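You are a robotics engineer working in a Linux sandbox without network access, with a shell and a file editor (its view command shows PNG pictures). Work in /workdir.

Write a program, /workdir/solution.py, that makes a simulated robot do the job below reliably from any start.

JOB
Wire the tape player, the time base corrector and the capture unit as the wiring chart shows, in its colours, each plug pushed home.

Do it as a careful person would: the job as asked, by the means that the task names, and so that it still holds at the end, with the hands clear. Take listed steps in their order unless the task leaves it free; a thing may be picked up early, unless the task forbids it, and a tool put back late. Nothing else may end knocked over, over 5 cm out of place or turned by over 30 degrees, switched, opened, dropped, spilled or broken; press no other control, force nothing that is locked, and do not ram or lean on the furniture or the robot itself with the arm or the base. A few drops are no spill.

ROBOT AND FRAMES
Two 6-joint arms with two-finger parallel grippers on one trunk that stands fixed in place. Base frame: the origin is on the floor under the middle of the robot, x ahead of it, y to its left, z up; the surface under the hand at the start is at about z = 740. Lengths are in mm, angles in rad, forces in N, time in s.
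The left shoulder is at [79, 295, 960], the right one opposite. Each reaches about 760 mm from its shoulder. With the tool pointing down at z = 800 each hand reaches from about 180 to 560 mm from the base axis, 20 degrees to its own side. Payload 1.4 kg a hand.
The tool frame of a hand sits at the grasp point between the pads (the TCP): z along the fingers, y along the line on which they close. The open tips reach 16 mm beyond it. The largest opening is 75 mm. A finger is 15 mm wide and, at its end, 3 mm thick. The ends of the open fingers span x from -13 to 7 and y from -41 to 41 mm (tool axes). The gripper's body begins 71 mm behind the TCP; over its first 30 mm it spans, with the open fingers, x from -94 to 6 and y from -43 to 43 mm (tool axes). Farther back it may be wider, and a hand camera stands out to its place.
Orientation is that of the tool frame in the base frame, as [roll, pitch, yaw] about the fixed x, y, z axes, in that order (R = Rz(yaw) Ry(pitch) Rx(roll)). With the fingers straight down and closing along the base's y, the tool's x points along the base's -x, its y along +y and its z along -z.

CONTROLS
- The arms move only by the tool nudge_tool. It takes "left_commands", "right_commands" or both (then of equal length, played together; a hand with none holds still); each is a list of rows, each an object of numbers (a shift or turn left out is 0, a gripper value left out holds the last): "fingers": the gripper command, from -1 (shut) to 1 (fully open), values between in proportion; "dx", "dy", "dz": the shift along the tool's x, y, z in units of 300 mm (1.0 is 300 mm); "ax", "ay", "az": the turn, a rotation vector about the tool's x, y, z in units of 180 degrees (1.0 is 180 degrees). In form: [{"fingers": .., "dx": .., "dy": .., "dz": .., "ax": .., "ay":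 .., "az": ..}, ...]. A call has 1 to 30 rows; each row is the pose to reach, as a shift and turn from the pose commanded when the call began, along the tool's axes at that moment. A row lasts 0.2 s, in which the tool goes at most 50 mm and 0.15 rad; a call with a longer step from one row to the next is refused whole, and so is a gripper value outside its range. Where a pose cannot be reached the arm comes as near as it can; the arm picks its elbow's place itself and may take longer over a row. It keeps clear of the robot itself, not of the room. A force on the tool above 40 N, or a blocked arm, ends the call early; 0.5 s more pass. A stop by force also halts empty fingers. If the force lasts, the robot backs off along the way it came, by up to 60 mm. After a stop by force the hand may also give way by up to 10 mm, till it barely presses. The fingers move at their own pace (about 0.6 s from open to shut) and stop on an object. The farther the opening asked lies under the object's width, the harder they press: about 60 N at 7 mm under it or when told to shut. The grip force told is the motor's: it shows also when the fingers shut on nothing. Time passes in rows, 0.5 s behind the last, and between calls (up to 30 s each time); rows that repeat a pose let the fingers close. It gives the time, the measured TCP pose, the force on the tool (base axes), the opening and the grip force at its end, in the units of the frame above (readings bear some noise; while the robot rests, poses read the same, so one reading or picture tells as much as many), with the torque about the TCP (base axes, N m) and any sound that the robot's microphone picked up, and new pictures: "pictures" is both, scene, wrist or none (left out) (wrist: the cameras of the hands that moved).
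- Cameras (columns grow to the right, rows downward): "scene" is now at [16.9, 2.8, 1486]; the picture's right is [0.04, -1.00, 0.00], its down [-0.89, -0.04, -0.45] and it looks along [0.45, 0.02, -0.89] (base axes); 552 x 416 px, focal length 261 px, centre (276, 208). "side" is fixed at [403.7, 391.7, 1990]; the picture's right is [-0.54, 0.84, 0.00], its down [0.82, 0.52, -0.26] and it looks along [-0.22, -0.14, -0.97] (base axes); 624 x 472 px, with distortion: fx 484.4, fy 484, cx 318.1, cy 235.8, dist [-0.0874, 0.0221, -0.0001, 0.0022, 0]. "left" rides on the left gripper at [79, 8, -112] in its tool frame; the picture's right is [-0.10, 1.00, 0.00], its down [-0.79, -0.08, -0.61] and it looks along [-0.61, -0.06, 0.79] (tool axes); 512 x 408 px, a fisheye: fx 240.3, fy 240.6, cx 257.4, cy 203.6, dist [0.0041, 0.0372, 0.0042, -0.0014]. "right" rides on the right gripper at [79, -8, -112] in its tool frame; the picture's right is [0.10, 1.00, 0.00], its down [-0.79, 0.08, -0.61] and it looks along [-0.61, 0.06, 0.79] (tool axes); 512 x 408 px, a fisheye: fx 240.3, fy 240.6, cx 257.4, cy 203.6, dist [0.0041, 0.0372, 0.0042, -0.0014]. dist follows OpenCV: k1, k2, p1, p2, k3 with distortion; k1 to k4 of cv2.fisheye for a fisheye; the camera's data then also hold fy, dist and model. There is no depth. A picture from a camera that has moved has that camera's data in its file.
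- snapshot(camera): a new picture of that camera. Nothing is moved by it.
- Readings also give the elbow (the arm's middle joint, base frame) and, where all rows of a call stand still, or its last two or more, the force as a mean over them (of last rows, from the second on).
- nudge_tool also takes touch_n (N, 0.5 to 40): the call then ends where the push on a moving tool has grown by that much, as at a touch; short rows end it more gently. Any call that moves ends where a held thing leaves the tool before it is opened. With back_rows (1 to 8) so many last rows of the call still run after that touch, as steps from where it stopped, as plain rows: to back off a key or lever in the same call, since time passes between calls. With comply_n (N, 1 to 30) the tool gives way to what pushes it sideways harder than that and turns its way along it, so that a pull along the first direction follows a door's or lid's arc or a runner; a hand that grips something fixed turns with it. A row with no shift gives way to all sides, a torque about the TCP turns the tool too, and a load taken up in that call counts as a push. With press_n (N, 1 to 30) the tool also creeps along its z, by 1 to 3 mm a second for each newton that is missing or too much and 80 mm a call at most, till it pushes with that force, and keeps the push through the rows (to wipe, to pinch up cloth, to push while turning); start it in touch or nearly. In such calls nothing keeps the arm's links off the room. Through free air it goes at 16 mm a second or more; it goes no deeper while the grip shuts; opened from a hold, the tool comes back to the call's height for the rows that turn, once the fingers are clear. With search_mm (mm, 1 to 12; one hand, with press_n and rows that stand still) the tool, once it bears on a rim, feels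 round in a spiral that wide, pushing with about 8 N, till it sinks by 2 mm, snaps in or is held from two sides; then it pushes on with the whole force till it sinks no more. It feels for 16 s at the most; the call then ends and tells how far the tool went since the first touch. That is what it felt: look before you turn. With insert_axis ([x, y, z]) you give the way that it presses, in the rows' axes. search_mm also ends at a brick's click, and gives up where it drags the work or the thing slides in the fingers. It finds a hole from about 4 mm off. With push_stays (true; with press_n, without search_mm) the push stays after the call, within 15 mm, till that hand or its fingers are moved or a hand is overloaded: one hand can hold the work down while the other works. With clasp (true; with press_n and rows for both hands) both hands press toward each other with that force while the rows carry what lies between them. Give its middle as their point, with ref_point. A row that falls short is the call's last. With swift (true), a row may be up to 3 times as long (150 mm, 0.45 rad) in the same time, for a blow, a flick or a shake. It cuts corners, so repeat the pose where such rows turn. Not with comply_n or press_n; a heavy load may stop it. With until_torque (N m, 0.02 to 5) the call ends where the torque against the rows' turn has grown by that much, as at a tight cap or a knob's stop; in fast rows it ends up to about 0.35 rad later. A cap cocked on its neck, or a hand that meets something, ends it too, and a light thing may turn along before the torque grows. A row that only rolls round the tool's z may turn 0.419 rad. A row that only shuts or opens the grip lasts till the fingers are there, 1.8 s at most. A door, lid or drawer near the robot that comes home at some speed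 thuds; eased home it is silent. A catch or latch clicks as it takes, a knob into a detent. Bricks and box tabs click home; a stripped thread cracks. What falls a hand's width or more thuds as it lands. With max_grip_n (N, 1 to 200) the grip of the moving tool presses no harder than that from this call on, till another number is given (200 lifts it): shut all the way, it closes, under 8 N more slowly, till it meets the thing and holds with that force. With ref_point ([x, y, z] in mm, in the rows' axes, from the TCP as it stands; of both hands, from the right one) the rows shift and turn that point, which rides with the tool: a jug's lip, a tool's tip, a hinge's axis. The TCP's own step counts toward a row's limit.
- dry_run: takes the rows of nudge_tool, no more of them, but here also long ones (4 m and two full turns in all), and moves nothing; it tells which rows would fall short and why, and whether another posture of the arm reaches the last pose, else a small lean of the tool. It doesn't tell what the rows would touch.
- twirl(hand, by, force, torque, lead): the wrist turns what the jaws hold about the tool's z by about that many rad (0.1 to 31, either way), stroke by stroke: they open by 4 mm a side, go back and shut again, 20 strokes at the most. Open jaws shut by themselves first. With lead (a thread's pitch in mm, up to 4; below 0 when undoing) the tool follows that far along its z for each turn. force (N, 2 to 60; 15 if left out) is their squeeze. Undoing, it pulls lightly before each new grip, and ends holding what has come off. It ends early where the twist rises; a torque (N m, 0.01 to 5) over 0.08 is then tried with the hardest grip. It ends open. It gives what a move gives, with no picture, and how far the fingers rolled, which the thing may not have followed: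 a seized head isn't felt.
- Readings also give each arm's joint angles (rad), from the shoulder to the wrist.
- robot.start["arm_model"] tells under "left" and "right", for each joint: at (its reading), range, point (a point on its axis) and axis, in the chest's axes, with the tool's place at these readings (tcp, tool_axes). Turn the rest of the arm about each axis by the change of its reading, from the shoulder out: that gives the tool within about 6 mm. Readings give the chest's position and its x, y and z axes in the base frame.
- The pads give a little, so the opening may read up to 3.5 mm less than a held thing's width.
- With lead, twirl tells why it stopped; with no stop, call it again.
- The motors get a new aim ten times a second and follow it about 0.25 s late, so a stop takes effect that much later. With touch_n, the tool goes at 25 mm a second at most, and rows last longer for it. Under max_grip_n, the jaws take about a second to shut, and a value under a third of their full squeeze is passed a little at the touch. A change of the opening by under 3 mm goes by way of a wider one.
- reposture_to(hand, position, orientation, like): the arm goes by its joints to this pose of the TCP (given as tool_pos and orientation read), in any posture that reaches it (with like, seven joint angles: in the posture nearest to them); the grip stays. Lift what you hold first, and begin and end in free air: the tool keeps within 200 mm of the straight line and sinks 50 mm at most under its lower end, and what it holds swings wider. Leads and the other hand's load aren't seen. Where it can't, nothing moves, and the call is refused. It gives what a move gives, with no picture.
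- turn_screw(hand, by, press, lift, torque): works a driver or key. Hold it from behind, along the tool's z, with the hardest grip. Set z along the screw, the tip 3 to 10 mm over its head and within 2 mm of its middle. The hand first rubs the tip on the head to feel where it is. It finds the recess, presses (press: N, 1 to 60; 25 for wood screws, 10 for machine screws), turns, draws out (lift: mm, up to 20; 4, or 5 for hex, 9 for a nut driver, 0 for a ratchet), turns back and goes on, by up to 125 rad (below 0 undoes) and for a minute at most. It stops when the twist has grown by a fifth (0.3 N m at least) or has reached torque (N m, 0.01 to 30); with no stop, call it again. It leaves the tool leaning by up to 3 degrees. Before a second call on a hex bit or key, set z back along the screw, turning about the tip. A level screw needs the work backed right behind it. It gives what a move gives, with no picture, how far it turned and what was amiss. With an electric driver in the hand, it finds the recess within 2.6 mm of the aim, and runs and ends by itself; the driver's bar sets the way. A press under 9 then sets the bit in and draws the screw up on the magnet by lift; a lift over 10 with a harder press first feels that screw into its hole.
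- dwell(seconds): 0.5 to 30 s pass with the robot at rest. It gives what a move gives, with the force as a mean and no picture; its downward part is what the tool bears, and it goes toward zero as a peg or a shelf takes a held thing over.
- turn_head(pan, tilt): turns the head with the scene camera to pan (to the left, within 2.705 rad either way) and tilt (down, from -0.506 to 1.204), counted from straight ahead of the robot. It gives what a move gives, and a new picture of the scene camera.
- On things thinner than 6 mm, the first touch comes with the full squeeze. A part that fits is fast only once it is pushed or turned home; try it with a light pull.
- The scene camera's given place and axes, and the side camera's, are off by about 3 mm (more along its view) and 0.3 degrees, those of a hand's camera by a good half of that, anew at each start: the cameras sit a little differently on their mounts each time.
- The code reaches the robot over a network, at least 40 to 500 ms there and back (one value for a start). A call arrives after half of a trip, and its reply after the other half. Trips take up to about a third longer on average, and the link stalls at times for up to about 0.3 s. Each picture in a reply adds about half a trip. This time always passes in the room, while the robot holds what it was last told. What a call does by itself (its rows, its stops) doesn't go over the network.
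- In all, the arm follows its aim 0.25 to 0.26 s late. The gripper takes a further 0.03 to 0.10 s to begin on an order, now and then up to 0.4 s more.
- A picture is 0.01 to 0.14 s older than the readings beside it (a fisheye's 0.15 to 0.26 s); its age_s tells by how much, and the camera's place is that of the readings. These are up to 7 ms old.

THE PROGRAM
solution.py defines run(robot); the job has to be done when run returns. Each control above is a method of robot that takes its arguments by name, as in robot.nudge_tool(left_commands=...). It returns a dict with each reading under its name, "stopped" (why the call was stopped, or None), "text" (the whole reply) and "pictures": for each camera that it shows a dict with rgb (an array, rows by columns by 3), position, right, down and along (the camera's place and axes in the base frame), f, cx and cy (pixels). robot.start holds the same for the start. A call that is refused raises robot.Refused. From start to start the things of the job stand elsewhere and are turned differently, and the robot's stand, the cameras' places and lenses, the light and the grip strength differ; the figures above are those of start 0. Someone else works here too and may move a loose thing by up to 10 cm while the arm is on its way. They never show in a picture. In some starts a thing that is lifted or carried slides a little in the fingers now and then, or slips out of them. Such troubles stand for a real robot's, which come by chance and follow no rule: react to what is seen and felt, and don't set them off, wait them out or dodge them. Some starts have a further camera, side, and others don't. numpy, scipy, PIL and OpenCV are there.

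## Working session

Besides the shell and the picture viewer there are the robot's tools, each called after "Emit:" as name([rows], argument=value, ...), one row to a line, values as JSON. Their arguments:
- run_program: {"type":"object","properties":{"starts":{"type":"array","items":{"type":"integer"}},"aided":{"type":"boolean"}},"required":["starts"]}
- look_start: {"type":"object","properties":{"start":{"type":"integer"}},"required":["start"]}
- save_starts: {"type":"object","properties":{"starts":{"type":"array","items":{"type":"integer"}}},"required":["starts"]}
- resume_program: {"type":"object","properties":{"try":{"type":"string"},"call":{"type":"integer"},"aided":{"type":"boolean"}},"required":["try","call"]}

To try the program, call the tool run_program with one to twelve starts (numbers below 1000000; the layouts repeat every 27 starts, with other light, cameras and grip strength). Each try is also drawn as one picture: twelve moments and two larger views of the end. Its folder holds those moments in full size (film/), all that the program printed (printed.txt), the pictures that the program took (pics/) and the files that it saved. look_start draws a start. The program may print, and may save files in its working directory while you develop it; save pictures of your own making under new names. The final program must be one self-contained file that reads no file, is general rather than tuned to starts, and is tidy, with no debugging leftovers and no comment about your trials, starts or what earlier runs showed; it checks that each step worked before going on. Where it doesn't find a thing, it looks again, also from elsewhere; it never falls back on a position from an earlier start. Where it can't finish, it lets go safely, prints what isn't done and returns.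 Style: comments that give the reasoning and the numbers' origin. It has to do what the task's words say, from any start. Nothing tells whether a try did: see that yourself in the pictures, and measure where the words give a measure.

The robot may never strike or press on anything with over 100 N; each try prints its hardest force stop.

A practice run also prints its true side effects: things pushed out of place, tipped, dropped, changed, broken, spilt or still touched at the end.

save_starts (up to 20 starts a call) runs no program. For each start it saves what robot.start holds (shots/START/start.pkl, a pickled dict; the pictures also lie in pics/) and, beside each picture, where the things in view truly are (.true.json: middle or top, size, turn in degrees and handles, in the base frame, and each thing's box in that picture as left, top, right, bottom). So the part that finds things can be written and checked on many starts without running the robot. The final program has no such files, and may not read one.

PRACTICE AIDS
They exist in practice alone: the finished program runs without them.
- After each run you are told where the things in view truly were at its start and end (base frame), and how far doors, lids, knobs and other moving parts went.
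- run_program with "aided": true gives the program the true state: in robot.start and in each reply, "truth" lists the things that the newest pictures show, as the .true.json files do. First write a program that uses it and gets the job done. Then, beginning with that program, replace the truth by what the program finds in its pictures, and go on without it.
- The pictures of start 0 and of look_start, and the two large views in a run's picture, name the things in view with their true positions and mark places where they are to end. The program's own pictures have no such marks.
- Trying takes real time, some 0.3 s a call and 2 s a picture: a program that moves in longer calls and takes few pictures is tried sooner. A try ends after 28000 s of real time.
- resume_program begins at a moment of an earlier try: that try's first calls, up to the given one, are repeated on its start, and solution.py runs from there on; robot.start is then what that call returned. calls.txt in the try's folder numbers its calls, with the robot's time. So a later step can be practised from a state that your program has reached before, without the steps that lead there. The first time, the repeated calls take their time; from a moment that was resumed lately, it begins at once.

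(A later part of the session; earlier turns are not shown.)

```bash
cd /workdir/dev; cat parts/60_hands.py
```

```text
# ---------------------------------------------------------------- taking, laying down, plugging in

BODY_GRIP = (10.0, 15.5)  # the 14 mm body reads 12.5 between the soft pads; with a cable beside it, 16 or more
EMPTY_GRIP = 1.5
GENTLE_GRIP = 10  # N
SEATED = 29.0  # from the panel to the joint of a plug that is home


def holds(arm):
    return arm.width > EMPTY_GRIP


def holds_body(arm):
    return BODY_GRIP[0] < arm.width < BODY_GRIP[1]


def holds_one_thing(arm):
    return EMPTY_GRIP < arm.width < BODY_GRIP[1]


def plugs_near(view, plug, radius):
    return find_plugs(view, lambda points: np.linalg.norm((points - plug.middle)[:, :2], axis=1) < radius)


def refit_held(view, held):
    """The plug in the hand, measured anew across the line of sight; only a touch can tell how far off it is."""
    plug = held.carried_to(view.tcp, view.tool)
    side = view.tool[:, 1]
    lift = unit(np.cross(plug.middle - view.eye, side))
    # It may have slid, so first seek the black boot amid the body, which is bright in red light whatever its colour.
    shifts = np.arange(-14, 15)
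    boot = [plug.at(along) + across * side for along, across in product((-5, -3, -1), (-1.5, 0, 1.5))]
    top = np.cross(side, plug.axis) * np.sign(np.cross(side, plug.axis)[2])
    body = [plug.joint + 5.5 * way for way in (side, -side, top, unit(top + side), unit(top - side))]
    boot, body = (view.sample(view.smooth, points + shifts[:, None, None] * lift)[..., 0] for points in (boot, body))
    contrast = np.log(np.sort(body, 1)[:, 1] + 10) - np.log(boot.mean(1) + 10)
    plug = plug.moved(shifts[np.argmax(contrast - 0.01 * np.abs(shifts))] * lift, 0 * UP)
    return fit_plug(view, plug, [1.5 * side, 2 * lift], []).relative_to(view.tcp, view.tool)


class Hands:
    """Moves single plugs."""

    def __init__(self, rig, planner):
        self.rig, self.row, self.planner = rig, rig.row, planner

    def let_go(self, arm, opening=26.0):
        """Takes the strain off the arm, opens the fingers a little and lifts them clear."""
        self.rig.relax(arm)
        self.rig.grip(arm, opening)
        p, R = arm.pose()
        self.rig.move(arm, (p + 25 * UP, R), (p + 60 * UP - 10 * self.row.inward, R), step=12)

    def close(self, arm, fits):
        """Shuts the fingers gently, and firmly only if they fit what they should hold.

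        The full squeeze would shoot out a plug that is caught askew or together with a cable.
        """
        for force in (GENTLE_GRIP, 200):
            self.rig.grip(arm, 0, max_grip_n=force)
            note("grip", arm.width)  #DEV
            if not fits(arm):
                self.rig.look(arm, calibrate=False)  #DEV
                return False
            self.rig.relax(arm)
        return True

    def touch_down(self, arm, p, R):
        """Comes down to a pose on the table, the last 6 mm slowly."""
        self.rig.move(arm, (p + 6 * UP, R), within=2.5, step=8, touching=True)
        for depth in (0, 4, 8):  # a far-stretched arm may stick short of the table
            if not arm.loaded and (depth == 0 or arm.pose()[0][2] > p[2] + 5 and arm.force[2] < 5):
                self.rig.move(arm, (p - depth * UP, R), step=2, touching=True)
        self.rig.relax(arm)  # the fingertips are to slide over the table, not to press on it

    def pick(self, plug, grasp):
        """Takes a plug from the table.

        Gives the outcome ("held", "gone" or "failed") and the plug's pose in the hand.
        Unless it is held, the fingers are open and clear.
        """
        rig, arm = self.rig, grasp.arm
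        p, R = grasp.pose(plug)
        if not rig.travel(arm, p + 95 * UP, R, fingers=OPENING):
            return "failed", None
        high = rig.look(arm)
        seen = [other for other in plugs_near(high, plug, 55) if other.score > DOUBTFUL]
        same = [other for other in seen
                if other.colour == plug.colour and other.axis @ plug.axis > 0.8 and other.score > SURE]
        note("hover", plug, seen)  #DEV
        if not same:
            return "gone", None
        nearest = min(same, key=lambda other: np.linalg.norm(other.middle - plug.middle))
        planned, plug = plug, fit_pitch(high, fit_lying(high, nearest))
        # As far as there is room, follow the plug's heading as seen now, and its pitch, which the pads keep.
        pitch = np.clip(plug.pitch, -0.17, 0.17) * (grasp.along == REAR)
        ways = product((0.0, min(grasp.room, 0) - 4), (0, wrap(planned.heading - plug.heading)), (pitch, pitch / 2, 0))
        grasps = (grasp._replace(room=room, turn=grasp.turn + turn, tilt=grasp.tilt + tilt)
                  for room, turn, tilt in ways)
        grasp = next((grasp for grasp in grasps if self.planner.allows(grasp, plug, 0.03)), None)
        if grasp is None:
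            return "gone" if np.linalg.norm(plug.middle - planned.middle) > 15 else "failed", None
        # Beside another plug, open only so far that the finger enters the groove between the two.
        # A leaning hand opens little, or its upper finger would stay above the plug.
        others = [other.middle for other in seen if other is not nearest]
        spacing = min([np.linalg.norm(other - plug.middle) for other in others], default=99)
        opening = 22.0 if grasp.lean else float(np.clip(2 * spacing - 20, 21, OPENING))
        p, R = grasp.pose(plug, opening)
        rig.move(arm, (p + 24 * UP, R), fingers=opening, within=2.5)
        plug, disagreement = triangulate(high, rig.look(arm, calibrate=False), plug)
        note("low", plug, disagreement)  #DEV
        if disagreement > 5 or not -10 < plug.joint[2] - LYING_Z < 25:  # it has been moved meanwhile
            rig.move(arm, (p + 60 * UP, R))
            return "gone", None
        p, R = grasp.pose(plug, opening)
        self.touch_down(arm, p - 3 * UP, R)  # the arm is soft: aimed too low, it only rests lightly on the table
        note("down", (arm.pose()[0] - p) @ hand_axes(stance_of(R)[0], 0) * [-1, 1, -1], arm.force)  #DEV
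        if not self.close(arm, holds_body if grasp.along == REAR else holds_one_thing):
            self.let_go(arm, opening)
            return "failed", None
        # Closing has centred the plug between the pads and set it parallel to them.
        held = plug.relative_to(*arm.pose())
        axis = unit(held.axis * [1, 0, 1])
        held = Plug(held.colour, held.at(grasp.along) * [1, 0, 1] - axis * grasp.along, axis)
        if grasp.along == REAR:
            prior = held  #DEV
            held = refit_held(rig.look(arm, calibrate=False), held)
            note("HELD", prior.joint, prior.axis, held.joint, arm.width)  #DEV
            _LOG.setdefault("held", []).append((len(_LOG["views"]) - 1, prior.__dict__, held.__dict__))  #DEV
        self.lift_off(arm, held)
        return "held", held

    def lift_off(self, arm, held):
        """Lifts the plug backward, so that its pin slips from under any cable instead of hooking it."""
        p, R = arm.pose()
        for way in (45, 25):
            back = p + 28 * UP - way * (R @ held.axis) * [1, 1, 0]
            if clearance(self.row, back, R, hand_outline(14, held)) > 8 and arm.reaches(back, R, 0.03):
                self.rig.move(arm, (p + 10 * UP, R), (back, R), step=10)
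                break

    def hoist(self, arm, held, top, axes):
        """Lifts a whole lead by the plug in the hand, and lowers it till its other plug leans on the table.

        That frees it from under other leads, and lands the loose plug well away from the table's edge.
        """
        p, R = arm.pose()
        top = top + 55 * (axes @ held.axis) * [1, 1, 0]  # the cable runs on for some 55 mm before it hangs straight
        self.rig.move(arm, (np.r_[p[:2], 980], R), (top, axes))
        probe(self.rig, "TOP", arm)  #DEV
        self.rig.move(arm, (top - 75 * UP, axes), step=2.8)  # slowly: a swinging plug then touches down in mid-swing
        probe(self.rig, "LOW", arm)  #DEV

    def lay_down(self, grasp, held, spot, high):
        """Carries the plug to a place on the table and leaves it there. Gives where it should be."""
        rig, arm = self.rig, grasp.arm
        R = hand_axes(spot.heading + grasp.settled.turn, grasp.tilt)
        p = spot.middle - R @ held.middle
        p[2] = max(p[2], TABLE_Z - (hand_outline(14) @ R.T)[:, 2].min() - 1)
        if rig.travel(arm, p + 30 * UP, R, held=held, high=high) and holds(arm):
            rig.look(arm)
            self.touch_down(arm, p, R)
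        plug = held.carried_to(*arm.pose())
        note("LAID", plug, arm.width)  #DEV
        self.put_away(arm)
        return plug

    def put_away(self, arm):
        """Lowers what the hand may still hold to the table, out in front of the row, and lets go."""
        p, R = arm.pose()
        if holds(arm) and p[2] > TABLE_Z + 28:
            s, out, _ = self.row.local(p)
            self.rig.relax(arm)
            way = [(self.row.point(s, max(out, 115), z), R) for z in (p[2], TABLE_Z + 20)]
            self.rig.move(arm, *way, step=12, touching=True)
        self.let_go(arm)

    def finish(self, arm, outcome):
        """Lets go of a plug that is in its socket, and lays down one that isn't."""
        note("OUTCOME", outcome)  #DEV
        if outcome in ("home", "partly"):
            self.let_go(arm)
        else:
            self.put_away(arm)
        return outcome

    def plug_in(self, arm, held, socket, high):
        """Puts the held plug into a socket and lets go; gives the outcome of the Insertion."""
        return self.finish(arm, Insertion(self.rig, arm, held, socket, self.planner.leans(socket)[arm]).run(high))

    def take_plugged(self, arm, socket, short):
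        """Takes hold of a plug that sticks in a socket, short (mm) of its seat; gives its Insertion, or None."""
        rig, lean = self.rig, self.planner.leans(socket)[arm]
        plug = Plug(SOCKETS[socket][1], self.row.point(SOCKET_S[socket], SEATED + short), self.row.inward)
        R = hand_axes(self.row.heading, PLUG_TILT, lean)
        p = plug.at(REAR - 2) - R @ [1, 0, 10]
        if rig.travel(arm, p + 45 * UP, R, fingers=OPENING):
            rig.look(arm)
            rig.move(arm, (p + 20 * UP, R), within=2.5)
            rig.move(arm, (p, R), within=2.5, step=8)
            if self.close(arm, holds_body):
                return Insertion(rig, arm, plug.relative_to(*arm.pose()), socket, lean)
        return None

    def push_home(self, arm, socket, short):
        """Pushes on a plug that sticks short (mm) of its seat; failing that, puts it in anew."""
        insertion, outcome = self.take_plugged(arm, socket, short), "partly"
        if insertion and insertion.drive():
            outcome = "home"
        elif insertion and insertion.withdraw():
            outcome = insertion.run(high=False)
        note("PUSHED", socket, short)  #DEV
        return self.finish(arm, outcome)

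    def unplug(self, arm, socket):
        """Pulls a plug out; gives its pose in the hand, or None if it stays where it is."""
        insertion = self.take_plugged(arm, socket, 0)
        if insertion and insertion.withdraw():
            self.rig.move(arm, insertion.pose(0, max(insertion.tip()[1], 30), 5))
            return insertion.held
        self.let_go(arm)
        return None


class Insertion:
    """Puts the plug in one hand into one socket.

    The joints stick and slip, so the tip lands some 2 mm from its aim, and the hole
    takes it only from about 1.5 mm off. Rubbing it round a small spiral closes that gap.
    """

    # Where to centre the spiral (mm to the right and up), try after try.
    AIMS = [(0, 0), (0, -3.5), (0, 3.5), (3.5, -1), (-3.5, -1), (0, -7), (0, 7)]
    # Under a push the links bend, so that the tip is read this much deeper and higher than it is (mm/N).
    FLEX_IN, FLEX_UP = 0.3, 0.18

    def __init__(self, rig, arm, held, socket, lean):
        self.rig, self.row, self.arm, self.held, self.socket, self.lean = rig, rig.row, arm, held, socket, lean
        self.snaps = rig.heard.count("snap")

    @property
    def snapped(self):
        """Whether the plug has been heard to snap into its seat."""
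        return self.rig.heard.count("snap") > self.snaps

    @property
    def astray(self):
        """Whether the tip has left the socket's ring, or the arm is too far stretched to be steered."""
        right, _, up = self.tip()
        return abs(right) > 14 or abs(up) > 25 or self.arm.q[2] < STRETCHED

    def pose(self, right, gap, up):
        """The tool's pose that has the plug square to the panel and its tip so far from the socket's mouth."""
        R = hand_axes(self.row.heading, PLUG_TILT, self.lean)
        R = rot(np.cross(R @ self.held.axis, self.row.inward)) @ R
        return self.row.point(SOCKET_S[self.socket] + right, gap, SOCKET_Z + up) - R @ self.held.tip, R

    def tip(self):
        """The inverse of pose(), for the arm as it stands."""
        place = self.row.local(self.held.carried_to(*self.arm.pose()).tip)
        return np.array(place) - [SOCKET_S[self.socket], 0, SOCKET_Z]

    def true_gap(self):
        return self.tip()[1] - self.FLEX_IN * self.arm.force @ self.row.inward

    def push(self, stages):
        """Leads the tip through stages (place, force)."""
        stages = [(*self.pose(*place), force) for place, force in stages]
        self.rig.push(self.arm, stages, self.row.point(SOCKET_S[self.socket]))

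    def press(self, step, *forces):
        """Presses straight on, aiming step (mm) deeper; gives how far the tip went."""
        before = self.tip()
        self.push([(before - [0, step, 0], force * self.row.inward) for force in forces])
        note("  press", forces, "tip", self.tip(), "F", self.arm.force)  #DEV
        return before[1] - self.tip()[1]

    def land(self, right, up):
        """Sets the tip lightly on the panel; gives whether the plug is still in the fingers."""
        rig, arm = self.rig, self.arm
        for gap, within in ((20, None), (6, 2.5)):
            rig.move(arm, self.pose(right, gap, up), within=within)
            if not holds_body(arm):
                return False
            self.held = refit_held(rig.look(arm), self.held)
        rig.move(arm, self.pose(right, -3, up), touching=True)
        note("LAND", self.socket, right, up, "tip", self.tip(), "held", self.held.joint)  #DEV
        for _ in range(3):  # a push that meets nothing carries the soft wrist some 4 mm a newton
            if self.press(0.6, 1, 2) < 3.5:
                break
        return holds_body(arm)

    def rub(self, right, up):
        """Three widening turns, 3 mm out, at 4 N. The tip sticks unless it is also pushed along its way."""
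        gap, across, stages = self.tip()[1], direction(self.row.heading - np.pi / 2), []
        for k in range(26):
            cos, sin, part = np.cos(k * np.pi / 4), np.sin(k * np.pi / 4), min(1, (k + 2) / 22)
            place = right + 3 * part * cos, gap, up + 4 * self.FLEX_UP + 3 * part * sin
            stages.append((place, 4 * self.row.inward + 1.4 * (1 + part) * (cos * UP - sin * across)))
        self.push(stages)
        note("  rub tip", self.tip(), "F", self.arm.force)  #DEV

    def square(self):
        """With the pin in the hole, a tip that seems too high or low shows that the plug's pitch was misjudged.

        That jams a long pin; a short one goes in all the same.
        """
        error = self.tip()[2] + self.FLEX_UP * self.arm.force @ self.row.inward
        if abs(error) > 2.5 and self.held.length > PIN:
            plug = self.held.carried_to(*self.arm.pose())
            self.held = Plug(plug.colour, plug.joint, plug.tip - error * UP - plug.joint).relative_to(*self.arm.pose())
            note("SQUARE", error)  #DEV

    def drive(self, panel=-np.inf):
        """Pushes ever harder while the plug doesn't advance; gives whether it snapped in (that takes 12 to 18 N)."""
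        force = 6
        for _ in range(16):
            if self.snapped or force > 21 or self.astray or not holds_body(self.arm):
                break
            if self.press(3, force) < 1.5:
                force += 3
                if self.true_gap() < panel - 4:
                    self.square()
        if self.snapped and holds_body(self.arm):
            self.press(1, np.clip(force + 3, 15, 21))  # the catch takes a millimetre or two short of the stop
        return self.snapped

    def withdraw(self):
        """Pulls the plug straight out; gives whether it came."""
        for force in (4, 7, 10, 13, 16, 16, 16):
            if self.true_gap() < 3:
                self.press(-6, -force)
        self.rig.relax(self.arm)
        return self.true_gap() > 0

    def run(self, high):
        """Gives "home", "partly" (it sticks in the socket), "missed" or "lost"."""
        rig, arm = self.rig, self.arm
        if rig.travel(arm, *self.pose(0, 40, 12), held=self.held, high=high) and holds_body(arm):
            self.held = refit_held(rig.look(arm), self.held)
        else:
            return "lost"
        for right, up in self.AIMS:
            if not self.land(right, up):
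                return "lost"
            if self.astray:
                break
            panel = self.true_gap()
            self.rub(right, up)
            if self.drive(max(panel, -3)):
                note("HOME", self.socket, self.held.colour, arm.side, "panel %.1f end %.1f" % (panel, self.true_gap()))  #DEV
                return "home"
            if not holds_body(arm):
                return "lost"
            rig.relax(arm)
            note("NOSNAP panel %.1f end %.1f" % (panel, self.true_gap()), self.tip())  #DEV
            if self.true_gap() < panel - 12:  # a long pin is well in, and the fingertips have met the panel
                return "partly"
            rig.move(arm, self.pose(right, self.tip()[1] + 20, up), touching=True)
            note("  back", self.tip(), "F", arm.force)  #DEV
            if self.true_gap() < panel - 3:  # it withstands a light pull
                return "partly"
            if self.astray or panel < -10:  # so far back in the fingers, the plug lets them meet the panel first
                break
        return "missed"
```

```bash
cd /workdir/dev; cat parts/70_job.py
```

```text
# ---------------------------------------------------------------- the job

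# The wiring chart: each lead's colour and its sockets from left to right. The short leads go
# first, for the long ones will lie across them. Then the half of the table where the lead is looked for first,
# which also tells the two yellow leads apart.
WIRING = [("yellow", "player VIDEO OUT", "corrector VIDEO IN", "left"),
          ("yellow", "corrector VIDEO OUT", "capture VIDEO IN", "right"),
          ("red", "player R OUT", "capture R IN", "right"),
          ("white", "player L OUT", "capture L IN", "left")]
LENGTHS = {"yellow": 460.0, "red": 712.0, "white": 712.0}  # of a hanging lead, from the fingers to its lower tip
SLACK = 130.0  # so much of that goes into the plugs and the bends behind them
SOCKET_NAMES = [s[0] for s in SOCKETS]

# A plug's next move: its grasp, its socket, the spot where it is laid down on the way (None:
# it goes straight in), and where its lead's other plug is landed (None: the lead isn't hoisted).
Move = namedtuple("Move", "plug grasp spot socket landing")


class Lead:
    """A lead, and what is known of how it lies."""

    def __init__(self, colour, left, right, side):
        self.colour, self.length, self.sockets = colour, LENGTHS[colour], [SOCKET_NAMES.index(n) for n in (left, right)]
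        self.side = SIDES[side]  # where its trailing plug lies
        self.leading = self.trailing = None  # places of the plug that goes in first, and of the other
        self.failed, self.refuted = [], []  # places where a grasp failed, and where a plug turned out to be none

    def far_socket(self, side):
        """The socket to fill first, so that the lead is drawn out along the table and its other plug lies free."""
        return self.sockets[side > 0]

    def distance(self, place):
        return min(np.linalg.norm((place - end)[:2]) for end in (self.leading, self.trailing) if end is not None)


def count_near(places, plug):
    return sum(np.linalg.norm(plug.middle - place) < 15 for place in places)


class Job:
    """Keeps track of the leads and decides what to do next."""

    def __init__(self, robot):
        self.rig = Rig(robot)
        self.row, self.planner = self.rig.row, Planner(self.rig)
        self.hands = Hands(self.rig, self.planner)
        self.leads = [Lead(*line) for line in WIRING]
        self.home = set()  # the sockets whose plug has snapped in

    def park(self, arm):
        """High and to its own side: above the chart and out of the other arm's way."""
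        p = np.array([230, 400 * arm.sign, 1045])
        for _ in range(2):
            if np.linalg.norm(arm.pose()[0] - p) > 60:
                self.rig.travel(arm, p, hand_axes(0, 0))

    def use(self, arm):
        for other in self.rig.arms.values():
            if other is not arm:
                self.park(other)

    def calibrate(self, arm):
        """Looks at the row with this hand until it is recognised."""
        self.use(arm)
        for x, y, z, tilt in ((340, 120, 910, 33), (330, 0, 900, 33), (330, 220, 920, 30), (300, 60, 960, 15)):
            self.rig.move(arm, (np.array([x, y * arm.sign, z]), hand_axes(0, np.radians(tilt))))
            if self.rig.look(arm, search=True).marks >= 6:
                return True
        return False

    def look_from(self, p, tilt):
        """A picture from near p, by the arm on that side, with the hand square to the row."""
        arm = self.rig.arms["left" if p[1] > 0 else "right"]
        self.use(arm)
        R, outline = hand_axes(self.row.heading, tilt), hand_outline(75)
        for _ in range(30):
            if clearance(self.row, p, R, outline) > 15 and arm.reaches(p, R, 0.05):
                break
            p = p + 15 * unit([320, 100 * arm.sign, 920] - p)
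        self.rig.travel(arm, p, R, fingers=75)
        return self.rig.look(arm)

    def survey(self, place):
        """A picture of the table round a place, which it has just short of the fingertips."""
        return self.look_from(np.r_[np.clip(place[0] - 10, 240, 460), place[1], 900], 0.0)

    def anchors(self, lead):
        return [socket for socket in lead.sockets if socket in self.row.plugged]

    def loose_plugs(self, view, lead):
        """The plugs of a lead that a picture shows lying on the table, best first."""
        seated = view.pixels(self.row.point(SOCKET_S[list(self.row.plugged)], SEATED + 4))

        def counts(points):
            apart = np.linalg.norm(view.pixels(points)[:, None] - seated, axis=2).min(1, initial=99)
            return on_open_table(self.row, points) & (apart > 8)

        twins = [twin for twin in self.leads if twin.colour == lead.colour and len(self.anchors(twin)) < 2]
        return [plug for plug in find_plugs(view, counts)
                if plug.colour == lead.colour and plug.score > DOUBTFUL and on_open_table(self.row, plug.at(COLLAR_END))
                and min(twins, key=lambda twin: twin.distance(plug.middle)) is lead]

    def sightings(self, lead):
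        """Yields a lead's loose plugs with the picture that shows them, looking from ever more places."""
        anchored = bool(self.anchors(lead))
        near = SOCKET_S[lead.far_socket(-lead.side)]
        ways = [(-60, 210), (100, 150), (-120, 70), (250, 130), (0, 30), (200, 220), (400, 130), (550, 130)]
        places = [self.row.point(near + lead.side * way, out) for way, out in ways[:4 if anchored else None]]
        doubtful = []
        for place in [lead.leading] * (lead.leading is not None and not anchored) + [lead.trailing] + places:
            view = self.survey(place)
            plugs = self.loose_plugs(view, lead)
            note("survey", place, plugs)  #DEV
            sure = [plug for plug in plugs if plug.score > SURE + 0.03 and count_near(lead.refuted, plug) < 2]
            if sure:
                yield [fit_lying(view, plug) for plug in sure[:3]], view
            doubtful += [(plug, view) for plug in plugs if plug not in sure and not count_near(lead.refuted, plug)]
        if len(lead.refuted) < (1 if anchored else 4):
            for plug, view in sorted(doubtful, key=lambda d: -d[0].score):
                yield [fit_lying(view, plug)], view  # the hand looks again from close by before it takes anything

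    def landing(self, lead, side, out):
        """Where to land a hoisted lead's loose plug, so that little slack is left once the far socket is filled."""
        out = np.clip(out, 90, 145) if lead.colour == "yellow" else 120  # the first leads keep to their own lanes
        return self.row.point(SOCKET_S[lead.far_socket(side)] - side * 0.75 * lead.length, out, TABLE_Z)

    def plan_for(self, lead, plug, clutter, rooms):
        """The Move that takes this plug of a lead on, or None."""
        failures, anchors = count_near(lead.failed, plug), self.anchors(lead)
        socket, source, ways = lead.far_socket(lead.side), lead.trailing, [(None, None)]
        if failures > 2:
            return None
        if anchors:
            socket, source = sum(lead.sockets) - anchors[0], self.row.point(SOCKET_S[anchors[0]], 60)
        elif lead.leading is None or lead.distance(plug.middle) < np.linalg.norm((plug.middle - lead.leading)[:2]):
            source = self.landing(lead, lead.side, self.row.local(plug.middle)[1])
            ways = [(arm, source) for arm in self.planner.arms
                    if arm.sign * plug.middle[1] > -40 and hoisting_pose(arm, source, lead.length)] + ways
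        for hoister, landing in ways:
            errand = Errand(socket, clutter, source, lead.length - SLACK)
            plan = self.planner.plan(plug, errand, failures, rooms, hoister)
            if plan:
                return Move(plug, *plan, socket, landing)
        return None

    def choose(self, lead):
        """Looks for the lead's loose plugs, and gives the best Move for one of them, or None."""
        anchored, rooms = bool(self.anchors(lead)), (6.0, -2.0)

        def cost(move):
            plug, grasp, _, _, landing = move
            if anchored or lead.leading is not None:  # go on with the plug last handled
                return np.linalg.norm(plug.middle - (lead.trailing if anchored else lead.leading))
            # With the inner plug ahead, the lead's own curve turns both plugs toward the panels.
            out = self.row.local(plug.middle)[1]
            return grasp.risk + count_near(lead.failed, plug) + 2 * (landing is None) + out / 40

        cramped = []
        for plugs, view in self.sightings(lead):
            clutter = Clutter(view)
            if anchored:
                plugs = [min(plugs, key=lambda plug: np.linalg.norm(plug.middle - lead.trailing))]
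            moves = [self.plan_for(lead, plug, clutter, rooms) for plug in plugs[:2]]
            if any(moves):
                move = min(filter(None, moves), key=cost)
                s = self.row.local(move.plug.middle)[0]
                if move.spot and abs(SOCKET_S[move.socket] - s) > 200:  # a better spot may lie beyond this picture
                    clutter.add(self.survey(self.row.point(0.3 * s + 0.7 * SOCKET_S[move.socket], 130)))
                    note("first spot", move.spot)  #DEV
                    move = self.plan_for(lead, move.plug, clutter, rooms) or move
                return move
            cramped += [(plug, clutter) for plug in plugs if not anchored]
        # The hand's outline is drawn some 5 mm too large. Use that up only if there is no other way.
        return next(filter(None, (self.plan_for(lead, plug, clutter, [-9.0]) for plug, clutter in cramped[:4])), None)

    def deliver(self, lead, grasp, held, spot, socket, landing):
        """Takes the held plug to its socket, or to a spot on the way there."""
        arm, loose = grasp.arm, not self.anchors(lead)
        lead.failed, lead.refuted = [], []
        top = None if landing is None else hoisting_pose(arm, landing, lead.length)
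        if top:
            self.hands.hoist(arm, held, *top)
            lead.trailing = landing + 45 * unit(self.row.point(SOCKET_S[socket], 120, TABLE_Z) - landing)
        if spot is not None:
            place = self.hands.lay_down(grasp, held, spot, high=loose).middle
        else:
            outcome = self.hands.plug_in(arm, held, socket, high=loose)
            place = arm.pose()[0]
            self.record(socket, outcome)
            if outcome == "partly":
                self.secure([socket])
        if loose:
            lead.leading = place
            probe(self.rig, "END", arm)  #DEV
        else:
            lead.trailing = place

    def advance(self, lead):
        """Tries to move a loose plug of the lead on; gives False if there is none that a hand can take."""
        move = self.choose(lead)
        if not move:
            return False
        plug, grasp, spot, socket, landing = move
        note("PLAN", socket, plug, np.round(self.row.local(plug.middle)[:2]), grasp.arm.side, np.degrees(grasp[1:4]), grasp.along, spot, "room", grasp.room, "HOIST" * (landing is not None))  #DEV
        self.use(grasp.arm)
        outcome, held = self.hands.pick(plug, grasp)
        if outcome == "held":
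            self.deliver(lead, grasp, held, spot, socket, landing)
        else:
            note("PICK FAILED", outcome)  #DEV
            (lead.failed if outcome == "failed" else lead.refuted).append(plug.middle)
        return True

    def retrieve(self, lead):
        """Gets back a plug that hangs off the table or lies out of reach, by hoisting the lead by its other end."""
        for anchor, side in product(self.anchors(lead), (lead.side, -lead.side)):
            landing, socket = self.landing(lead, side, 120), lead.far_socket(side)
            for arm in self.planner.leans(anchor):
                grasp, spot = Grasp(arm, 0.0, PLUG_TILT, 0.0, REAR), None
                if not hoisting_pose(arm, landing, lead.length):
                    continue
                if arm not in self.planner.leans(socket):
                    clutter = Clutter(self.survey(self.row.point(ROW_MIDDLE, 130)))
                    errand = Errand(socket, clutter, landing, lead.length - SLACK)
                    plan = self.planner.resting_place(lead.colour, [grasp], errand)
                    if not plan:
                        continue
                    spot = plan[1]
                note("HAUL", anchor, arm.side, "to", socket, spot)  #DEV
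                self.use(arm)
                held = self.hands.unplug(arm, anchor)
                if held:
                    self.record(anchor, "missed")
                    lead.side = side
                    self.deliver(lead, grasp, held, spot, socket, landing)
                else:
                    self.secure([anchor])
                return True
        return False

    def connect(self, lead):
        """Plugs in both ends of a lead, as far as that can be done in a dozen moves."""
        retrievals = 0
        for _ in range(12):
            if len(self.anchors(lead)) == 2:
                break
            if not self.advance(lead):
                retrievals += 1
                if retrievals > 2 or not self.retrieve(lead):
                    break

    def record(self, socket, outcome):
        """Notes whether a socket's plug is "home", "partly" in, or not there."""
        self.home.discard(socket)
        self.row.plugged.discard(socket)
        if outcome in ("home", "partly"):
            self.row.plugged.add(socket)
        if outcome == "home":
            self.home.add(socket)
        for lead in self.leads:
            if socket in lead.sockets and len(self.anchors(lead)) == 1:
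                lead.side = 1 if self.anchors(lead)[0] == lead.sockets[1] else -1
                if socket not in self.row.plugged:
                    lead.trailing = self.row.point(SOCKET_S[socket], 90)

    def inspect(self, sockets):
        """How far (mm) the plug in each of these neighbouring sockets is short of home; None where there is none."""
        view = self.look_from(self.row.point(SOCKET_S[sockets].mean(), 35, 875), np.radians(15))
        plugged, self.row.plugged = self.row.plugged, set()
        rings = [s for s, z in self.row.match_marks(view, 3)[0] if z == SOCKET_Z]
        self.row.plugged, found = plugged, {}
        for socket in sockets:
            colour = SOCKETS[socket][1]
            joints = self.row.point(SOCKET_S[socket], SEATED + np.arange(-3, PINS[colour][0]))
            scores = template_scores(view, joints, np.tile(self.row.inward, (len(joints), 1)))[colour]
            # The long pin is hidden, so every plug is drawn with the short one.
            plug = fit_plug(view, Plug("yellow", joints[scores.argmax()], self.row.inward),
                            [2 * self.row.inward, np.cross(UP, self.row.inward)], [])
            empty = SOCKET_S[socket] in rings and scores.max() < 0.5
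            found[socket] = None if empty else self.row.local(plug.joint)[1] - SEATED
            note("INSPECT", socket, view.marks, "ring", SOCKET_S[socket] in rings, "score", float(scores.max()), int(scores.argmax()) - 3, found[socket], f"V{view.n}")  #DEV
        return found

    def secure(self, sockets):
        """Looks at the plugs in neighbouring sockets, and pushes on any that hasn't snapped in or stands out."""
        for attempt in range(3):
            loose = []
            for socket, short in self.inspect(sockets).items():
                if short is None:
                    self.record(socket, "missed")
                elif socket not in self.home or short > 0.6:  # a seated plug is seen 1.5 mm too deep, give or take 0.6
                    self.record(socket, "partly")
                    loose.append((socket, short))
            for socket, short in loose if attempt < 2 else []:
                arm = next(iter(self.planner.leans(socket)))
                self.use(arm)
                self.record(socket, self.hands.push_home(arm, socket, short))
            sockets = [socket for socket, _ in loose if socket in self.row.plugged]
            if not sockets:
                break

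    def wire(self):
        """Connects all leads, checks all plugs, and repeats that while it still helps."""
        if not all(self.calibrate(self.rig.arms[side]) for side in ("right", "left")):
            return
        for lead in self.leads:
            lead.trailing = self.row.point(ROW_MIDDLE - 260 * lead.side, 130)
        for _ in range(3):  # what one lead hinders may work once the others are out of the way
            before = set(self.home)
            for lead in self.leads:
                self.connect(lead)
            for group in ([0, 1], [3, 4], [5, 6], [7, 8]):
                if self.row.plugged & set(group):
                    self.secure([socket for socket in group if socket in self.row.plugged])
            if len(self.home) == 2 * len(self.leads) or self.home == before:
                break


def run(robot):
    job = Job(robot)
    try:
        job.wire()
    except Exception as error:  # such as a refused move; whatever it is, no plug may stay in the fingers
        print(f"Stopped early: {error!r}")
        note("REFUSED", _tb.format_exc())  #DEV
        for arm in job.rig.arms.values():
            if arm.width < OPENING:
                job.hands.put_away(arm)
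    for arm in job.rig.arms.values():
        job.park(arm)
    missing = [SOCKET_NAMES[socket] for lead in job.leads for socket in lead.sockets if socket not in job.home]
    print("Not done: no plug is home in " + ", ".join(missing) + "." if missing else "All four leads are plugged home.")
```

```bash
cd /workdir/dev; cat parts/45_room.py parts/50_rig.py
```

```text
# ---------------------------------------------------------------- room for the hand

PLATE_X, PLATE_Z = 162.0, 860.0  # front and top of the plate that carries the arms, as dry_run reports them
CHART = (-900, -125, -400, 185, 1005)  # the chart stands left of the row; a box as in clearance(), with 20 mm to spare
TABLE_FRONT, TABLE_RIGHT = 255.0, 730.0  # the table's edges: in front of the row, and along it


def hand_outline(opening, held=None):
    """Points on the hand, and on the plug in it, in tool axes."""
    h = opening / 2
    # Cross-sections (z, from x, to x, half width) of gripper, camera and wrist, from the pictures.
    solids = [[(-101, -94, 30, 45), (-71, -94, 6, 45), (-50, -68, 6, min(h + 25, 45)), (-23, -40, 6, h + 14),
               (-5, -27, 6, h + 6), (16, -13, 7, h + 3)],
              [(-135, 60, 100, 22), (-106, 60, 100, 22)],
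              [(-260, -85, 5, 45), (-101, -85, 5, 45)]]
    points = [] if held is None else list(held.at(np.linspace(BOOT_END, held.length, 5)))
    for sections in map(np.array, solids):
        for z in np.linspace(sections[0, 0], sections[-1, 0], 11):
            x0, x1, half = (np.interp(z, sections[:, 0], column) for column in sections.T[1:])
            points += product(np.linspace(x0, x1, 5), (-half, 0, half), [z])
    return np.array(points)


def clearance(row, p, R, outline):
    """Least distance (mm) of the outline from the robot's plate, the chart, the units and the plugs in them."""
    points = p + outline @ R.T
    s, out, z = row.local(points)
    boxes = [CHART] + [(s0, s1, -UNIT_DEPTH, 0, TABLE_Z + height) for s0, s1, height, _, _ in UNITS]
    boxes += [(SOCKET_S[i] - 8, SOCKET_S[i] + 8, 0, 55, SOCKET_Z + 8) for i in row.plugged]
    gaps = [np.max([s0 - s, s - s1, back - out, out - front, z - top], 0) for s0, s1, back, front, top in boxes]
    return min(np.min(gaps), np.maximum(points[:, 0] - PLATE_X, z - PLATE_Z).min())


def on_open_table(row, points):
    """Which of these places are table that a loose plug can lie on."""
    s, out, _ = row.local(points)
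    beside = (s < UNITS[0][0] - 8) | (s > UNITS[-1][1] + 8)
    return (((out > 4) | beside & (out > -UNIT_DEPTH)) & (out < TABLE_FRONT + 15) & (s < TABLE_RIGHT)
            & ((s > CHART[1] - 15) | (out > CHART[3] - 15)) & (s > CHART[1] - 120) & (points[..., 0] > PLATE_X))


class Clutter:
    """A map of where pictures show cables or plugs on the table."""

    STEP, CORNER = 2.0, np.array([200.0, -400.0])

    def __init__(self, view):
        y, x = np.meshgrid(np.arange(400) * self.STEP + self.CORNER[1], np.arange(200) * self.STEP + self.CORNER[0])
        self.places = np.stack([x, y, np.full_like(x, TABLE_Z + 2)], -1)
        self.map, self.seen_from = np.full_like(x, 0.12), np.full_like(x, np.inf)  # unseen counts as one cable's worth
        self.add(view)

    def add(self, view):
        """Takes over what this picture shows from nearer than those before."""
        top = view.sample(view.rgb, self.places)
        contrast = np.abs(np.log((top + 10.0) / (cv2.medianBlur(top, 21) + 10.0))).max(2)
        distance = np.linalg.norm(self.places - view.eye, axis=2)
        better = (view.sample(view.free, self.places) > 0.9) & (distance < self.seen_from)
        self.map[better], self.seen_from[better] = np.clip(contrast / 0.1 - 0.8, 0, 1)[better], distance[better]

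    def around(self, plug):
        """How much of the table is covered where the plug would lie and the fingers would land."""
        along, across = np.meshgrid(np.arange(-14, plug.length, 2.0), np.arange(-22, 23, 2.0))
        places = plug.at(along) + across[..., None] * np.cross(UP, plug.axis)
        i, j = np.clip((places[..., :2] - self.CORNER) / self.STEP, 0, np.array(self.map.shape) - 1).astype(int).T
        return self.map[i, j].mean()


# ---------------------------------------------------------------- choosing a grasp

# A plug is put in with the fingers this far from upright. Steeper, and the gripper's
# front would meet the panel; flatter, and the camera would come near the table.
PLUG_TILT = np.radians(35)
OPENING = 28.0
# Places along a plug (mm) for the pads. Only held at the body's rear can it be plugged in, for
# the collar must stand out beyond the fingertips. The others serve where something is in the way.
REAR, MIDDLE, FRONT, BOOT, PIN = 7.5, 11.5, 22.0, -12.0, 44.0


class Grasp(namedtuple("Grasp", "arm turn tilt lean along room", defaults=[6.0])):
    """A way to take a plug: the hand's heading less the plug's, its tilt and lean, the place held, and mm to spare."""

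    @property
    def settled(self):
        """The grasp once the pads have turned the plug parallel to them and the hand is upright again."""
        return Grasp(self.arm, round(self.turn / np.pi) * np.pi, self.tilt, 0.0, self.along)

    @property
    def risk(self):
        """0 for a plain grasp on the body; about 1 for each thing that makes grasps fail now and then."""
        return 4 * abs(self.lean) + (6 - self.room) / 8 + 0.5 * (not 0 < self.along < BODY_END)

    def pose(self, plug, opening=OPENING):
        """The tool's pose with the pads on the plug and a fingertip at the level of its underside."""
        R = hand_axes(plug.heading + self.turn, self.tilt, self.lean)
        drop = 5.5 * abs(R[2, 0]) + (opening / 2 + 3) * abs(R[2, 1])  # of the lowest corner, below the tip's middle
        return plug.at(self.along) - R @ [1, 0, 16 - (BODY_RADIUS - 0.5 - drop) / -R[2, 2]], R


# Where a plug is to go: its socket, the clutter on the way, the place that its cable comes from and how far it reaches.
Errand = namedtuple("Errand", "socket clutter source reach")


def hoisting_pose(arm, place, length):
    """The hand's pose that has a lead of this length hanging 40 mm clear over a place; None if that is out of reach.

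    The arm only gets so high with the fingers slanting upward, and then the cable leaves them straight down.
    """
    p = np.r_[place[:2], TABLE_Z + length + 40]
    for tilt in np.radians([120, 135, 105, 90]):
        R = hand_axes(heading_of(p - arm.base), tilt)
        if arm.reaches(p, R, 0.03):
            return p, R
    return None


class Planner:
    """Chooses how to take a plug, and where to put it down if no hand can plug it in from there.

    The last joint turns only 118 degrees either way, and the long leads cross from one
    arm's reach to the other's; so many plugs have to be laid down once on their way.
    """

    def __init__(self, rig):
        self.row, self.arms = rig.row, list(rig.arms.values())
        self.outline = hand_outline(OPENING)
        self.known_leans = {}  # kept, so that a plan still holds when the calibration has changed a little

    def allows(self, grasp, plug, margin=0.1):
        """Whether the hand can come down on the plug with this much joint margin (rad)."""
        p, R = grasp.pose(plug)
        return (all(clearance(self.row, p + rise * UP, R, self.outline) > grasp.room for rise in (0, 40, 80))
                and grasp.arm.reaches(p, R, margin) and grasp.arm.reaches(p + 90 * UP, R, 0.0))

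    def leans(self, socket):
        """For each arm that reaches the socket, the least lean with which it does; the best arm first."""
        found = self.known_leans.setdefault(socket, {})
        if not found:
            places = self.row.point(SOCKET_S[socket], np.array([15, 90]), SOCKET_Z + 11)
            for lean, arm in product(np.radians([0, 12, 24]), sorted(self.arms, key=lambda a: -a.sign * places[0, 1])):
                R = hand_axes(self.row.heading, PLUG_TILT, -arm.sign * lean)
                if arm not in found and all(arm.reaches(place, R, 0.15) for place in places):
                    found[arm] = -arm.sign * lean
        return found

    def direct(self, plug, arms, turns=(0, -6, 6, -12, 12)):
        """A grasp after which one of these arms can put the plug in, or None."""
        grasps = (Grasp(arm, turn, PLUG_TILT, 0.0, REAR) for turn in np.radians(turns) for arm in arms)
        return next((grasp for grasp in grasps if self.allows(grasp, plug)), None)

    def any_grasps(self, plug, along, room, arms, flips):
        """The ways to take the plug at this place along it, the plainest first."""
        grasps = []
        for lean, turn in ((0, 0), (0, -12), (0, 12), (0, -25), (0, 25), *product((10, -10, 18, -18), (0, -20, 20))):
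            for tilt, flip, arm in product((15, -8, 35), flips, arms):
                grasp = Grasp(arm, *np.radians([flip + turn, tilt, lean]), along, room)
                if all(other.settled != grasp.settled for other in grasps) and self.allows(grasp, plug):
                    grasps.append(grasp)
        return grasps

    def resting_place(self, colour, grasps, errand):
        """One of the grasps, and a free place where it can lay the plug for a direct grasp; or None."""
        goal, arms, spots = self.row.point(SOCKET_S[errand.socket], 120), list(self.leans(errand.socket)), []
        for out, y, turn in product((85, 105, 130, 155), np.arange(-325, 326, 25), np.radians([0, -35, 35, -65, 65])):
            joint = self.row.point(self.row.local([0, y, 0])[0], out, LYING_Z)
            spot = Plug(colour, joint, direction(self.row.heading + turn))
            # Once let go, the plug swings most of the way into line with its stiff cable.
            swing = np.clip(wrap(heading_of(joint - errand.source) - self.row.heading), -1.5, 1.5) - turn
            span = np.linalg.norm(joint - errand.source)
            if span < errand.reach and abs(swing) < 1.7:
                cost = 12 * errand.clutter.around(spot) + np.linalg.norm(joint - goal) / 300 + 0.4 * abs(swing)
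                slack = max(0.55 * errand.reach - span, 0)  # it would form a loop that falls over the table's edge
                spots.append((cost + (abs(out - 120) + slack) / 150, spot, swing))
        least, best = np.inf, None
        for cost, spot, swing in sorted(spots, key=lambda s: s[0]):
            if cost + min(grasp.risk for grasp in grasps) > least:
                break
            grasp = next((grasp for grasp in grasps if self.allows(grasp.settled, spot)), None)
            if grasp:
                swung = [spot.moved(0, part * swing * UP) for part in (0, 0.8)]
                cost += grasp.risk + 0.8 * sum(not self.direct(plug, arms, (0,)) for plug in swung)
                if cost < least:
                    least, best = cost, (grasp, spot)
        return best

    def plan(self, plug, errand, failures, rooms, hoister=None):
        """A grasp and the place to lay the plug down (None: plug it in); or None if it can't be taken.

        After failures at this plug, such as a cable lying across it, other places along it are tried.
        An arm that is to hoist the lead must have the cable behind its fingers, or it would fall over them.
        """
        arms, flips = ([hoister], [0]) if hoister else (self.arms, [0, 180])
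        grasp = self.direct(plug, [arm for arm in self.leans(errand.socket) if arm in arms]) if failures < 1 else None
        if grasp:
            return grasp, None
        for room, along in product(rooms, np.roll([MIDDLE, BOOT, PIN if plug.length > PIN else FRONT], -failures)):
            grasps = self.any_grasps(plug, along, room, arms, flips)
            plan = grasps and self.resting_place(plug.colour, grasps, errand)
            if plan:
                return plan
        return None


# ---------------------------------------------------------------- moving and looking

ROW_STEP, ROW_TURN = 30.0, 0.10  # per row; friction take-up is added, and the limits are 50 mm and 0.15 rad


class Rig:
    """The robot with both arms calibrated against the row of units."""

    def __init__(self, robot):
        self.robot = robot
        self.arms = {side: Arm(robot.start, side) for side in SIDES}
        self.row = Row(self.arms.values())
        self.heard = ""  # every sound so far

    def send(self, arm, aims, fingers=None, touching=False, **options):
        """Plays joint-angle commands as rows, and keeps track of where the command stands."""
        p0, R0 = arm.chain(arm.aim)[:2]
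        rows = []
        for aim in aims:
            p, R = arm.chain(aim)[:2]
            values = np.r_[R0.T @ (p - p0) / 300, rotvec(R0.T @ R) / np.pi]
            rows.append(dict(zip(("dx", "dy", "dz", "ax", "ay", "az"), values.tolist())))
        if fingers is not None:
            rows[0]["fingers"] = float(np.clip(fingers / 37.5 - 1, -1, 1))
        reply = self.robot.nudge_tool(**{arm.side + "_commands": rows}, **options)
        self.heard += str(reply.get("heard", ""))
        before = arm.q
        for each in self.arms.values():
            each.read(reply)
        went = arm.q - before
        arm.sense = np.where(np.abs(went) > 0.003, np.sign(went), arm.sense)
        arm.aim = arm.q if reply["stopped"] else aims[-1]
        slack = arm.aim - arm.q
        if not touching and not reply["stopped"]:
            # In free air a joint that moved trails its command by its friction. What it trails more or less
            # corrects both that figure and the reckoned command, which goes astray over long ways.
            moved = (np.abs(went) > 0.005) & (np.abs(slack) > 0.3 * arm.lag)
            arm.sense = np.where(moved, np.sign(slack), arm.sense)
            surprise = moved * (slack - arm.lag * arm.sense)
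            far = np.abs(went).max() > 0.1
            if not far:
                arm.lag = np.clip(arm.lag + 0.1 * surprise * arm.sense, 0.7 * FRICTION, 1.4 * FRICTION)
            arm.aim = arm.q + np.clip(slack - (0.7 if far else 0.4) * surprise, -1.4 * arm.lag, 1.4 * arm.lag)
        note("send", arm.side, len(aims), "slack", np.degrees(slack), "F", arm.force, "w", arm.width, reply["stopped"])  #DEV
        return reply

    def aims_along(self, arm, path):
        """Commands that lead the joints along a path of angles in spite of their friction."""
        aims, slack, last, mark = [arm.aim], arm.aim - arm.q, arm.q, arm.q
        for q in path:
            way = np.where(np.abs(q - mark) > 0.003, np.sign(q - mark), 0)
            mark = np.where(way, q, mark)
            taken_up = np.where(way, arm.lag * way, slack)  # a joint that turns round first crosses its dead band
            for goal in ([last + taken_up] if np.abs(taken_up - slack).max() > 0.012 else []) + [q + taken_up]:
                aims += self.steps(arm, aims[-1], goal)
            slack, last = taken_up, q
        return aims[1:]

    def path_to(self, arm, poses, step=ROW_STEP):
        """Joint angles along straight lines through the poses, and the worst miss."""
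        (p0, R0), q, path, worst = arm.pose(), arm.q, [], 0.0
        for p1, R1 in poses:
            turn = rotvec(R1 @ R0.T)
            count = int(max(np.linalg.norm(p1 - p0) / step, np.linalg.norm(turn) / ROW_TURN)) + 1
            for t in np.arange(1, count + 1) / count:
                q, miss = arm.solve(p0 + t * (p1 - p0), rot(t * turn) @ R0, q)
                path.append(q)
                worst = max(worst, miss)
            p0, R0 = p1, R1
        return path, worst

    def follow(self, arm, path, fingers=None, **options):
        """Moves along a path of joint angles; gives the last reply."""
        while True:
            for count in range(14, 0, -1):  # as much of it as fits into one call
                aims = self.aims_along(arm, path[:count])[:28]
                if len(aims) < 28:
                    break
            path = path[count:]
            reply = self.send(arm, aims + aims[-1:] * min(3, 30 - len(aims)), fingers, **options)  # and come to rest
            if reply["stopped"] or not path:
                return reply

    def move(self, arm, *poses, fingers=None, within=None, step=ROW_STEP, **options):
        """Moves through poses (position, axes); with within (mm), corrects until it is that near."""
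        reply = self.follow(arm, self.path_to(arm, poses, step)[0], fingers, **options)
        p, R = poses[-1]
        for _ in range(5 if within else 0):
            at, axes = arm.pose()
            note("  off", at - p, np.degrees(rotvec(axes @ R.T)))  #DEV
            miss = max(np.linalg.norm(at - p), 60 * np.linalg.norm(rotvec(axes @ R.T)))
            if reply["stopped"] or arm.loaded or miss < within:
                break
            reply = self.follow(arm, [arm.solve(p, R)[0]], **options)
        return reply

    def travel(self, arm, p, R, fingers=None, held=None, high=False):
        """Goes up, across and down to a pose, by the lowest way that keeps clear; gives whether it got there.

        A lead is a springy loop. Carried low, it sweeps other leads before it, even off the table.
        Carried high, it trails behind; so that is the way while its other end is loose.
        """
        p0, R0 = arm.pose()
        outline = hand_outline(max(arm.width, fingers or 0), held)
        ends = np.array([stance_of(R0), stance_of(R)])
        for stance, at in zip(ends, (p0, p)):  # the hand must turn the way that its last joint can
            bearing = heading_of(at - arm.base)
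            stance[0] = bearing + wrap(stance[0] - bearing)
        best = None
        for height, detour in product((950, 1030, 900, 850) if high else (810, 860, 910, 1030), (False, True)):
            first, last = (np.r_[at[:2], max(at[2], height)] for at in (p0, p))
            if high:  # trail the loose end well clear of the panels
                last -= max(130 - self.row.local(p)[1], 0) * self.row.inward
            middle = (first + last) / 2
            if detour:  # through the free strip between the robot and the row
                middle[:2] = 340, 0.6 * middle[1]
            path, miss = self.path_to(arm, [(first, R0), (middle, hand_axes(*ends.mean(0))), (last, R), (p, R)])
            aloft = [pose for pose in map(arm.pose, path) if pose[0][2] > height - 15]
            room = min([clearance(self.row, *pose, outline) for pose in aloft], default=0)
            jump = np.abs(np.diff([arm.q] + path, axis=0)).max()  # large where the arm would have to flip over
            merit = min(room, 15) - max(miss - 15, 0) / 3 - 100 * max(jump - 0.4, 0)
            if best is None or merit > best[0] + 3:
                best = merit, path
                note("  way", height, detour, "room", room, "miss", miss, "jump", jump)  #DEV
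            if merit > 12:
                break
        return not self.follow(arm, best[1], fingers)["stopped"]

    def push(self, arm, stages, at):
        """Leads the tool through stages (position, axes, force in N) while it bears on something at the point at.

        The joints are springs, the wrist's so soft that 10 N would pitch the hand by 13 degrees.
        So each is wound up by just the torque it will have to bear, and by its friction.
        """
        q, way, aims = arm.q, np.zeros(6), [arm.aim]
        for p, R, force in stages:
            last, q = q, arm.solve(p, R, q)[0]
            if np.abs(q - last).max() > 5e-4:
                way = np.clip((q - last) / (0.3 * np.abs(q - last).max()), -1, 1)
            _, _, axes, points = arm.real_chain(q)
            torque = np.cross(axes, at - points) @ force / 1000
            aims += self.steps(arm, aims[-1], q + arm.lag * way + torque / STIFFNESS)
        return self.send(arm, (aims[1:] + aims[-1:] * 2)[:30], touching=True)

    def relax(self, arm):
        """Takes all strain off the arm where it stands."""
        self.send(arm, self.steps(arm, arm.aim, arm.q) + [arm.q], touching=True)

    @staticmethod
    def steps(arm, start, goal):
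        """Commands from start to goal, each within a row's limits of the one before."""
        count = 1
        while True:
            aims = np.linspace(start, goal, count + 1)
            poses = [arm.chain(aim)[:2] for aim in aims]
            worst = max(max(np.linalg.norm(p1 - p0) / 47, np.linalg.norm(rotvec(R0.T @ R1)) / 0.14)
                        for (p0, R0), (p1, R1) in zip(poses, poses[1:]))
            if worst <= 1:
                return list(aims[1:])
            count = int(count * worst) + 1

    def grip(self, arm, opening, **options):
        """Sets the fingers (mm) and waits for them."""
        return self.send(arm, [arm.aim] * 3, opening, touching=True, **options)

    def look(self, arm, calibrate=True, search=False):
        """A picture from the hand at rest; whatever it shows of the row improves the calibration."""
        view = View(self.robot.snapshot(camera=arm.side)["pictures"][arm.side], arm)
        view.marks = self.row.fix(view, search) if calibrate else 0
        view.row_place, view.cal = self.row.place, arm.cal.copy()  #DEV
        note("look", arm.side, view.marks, "tcp", view.tcp, view=view)  #DEV
        return view
```

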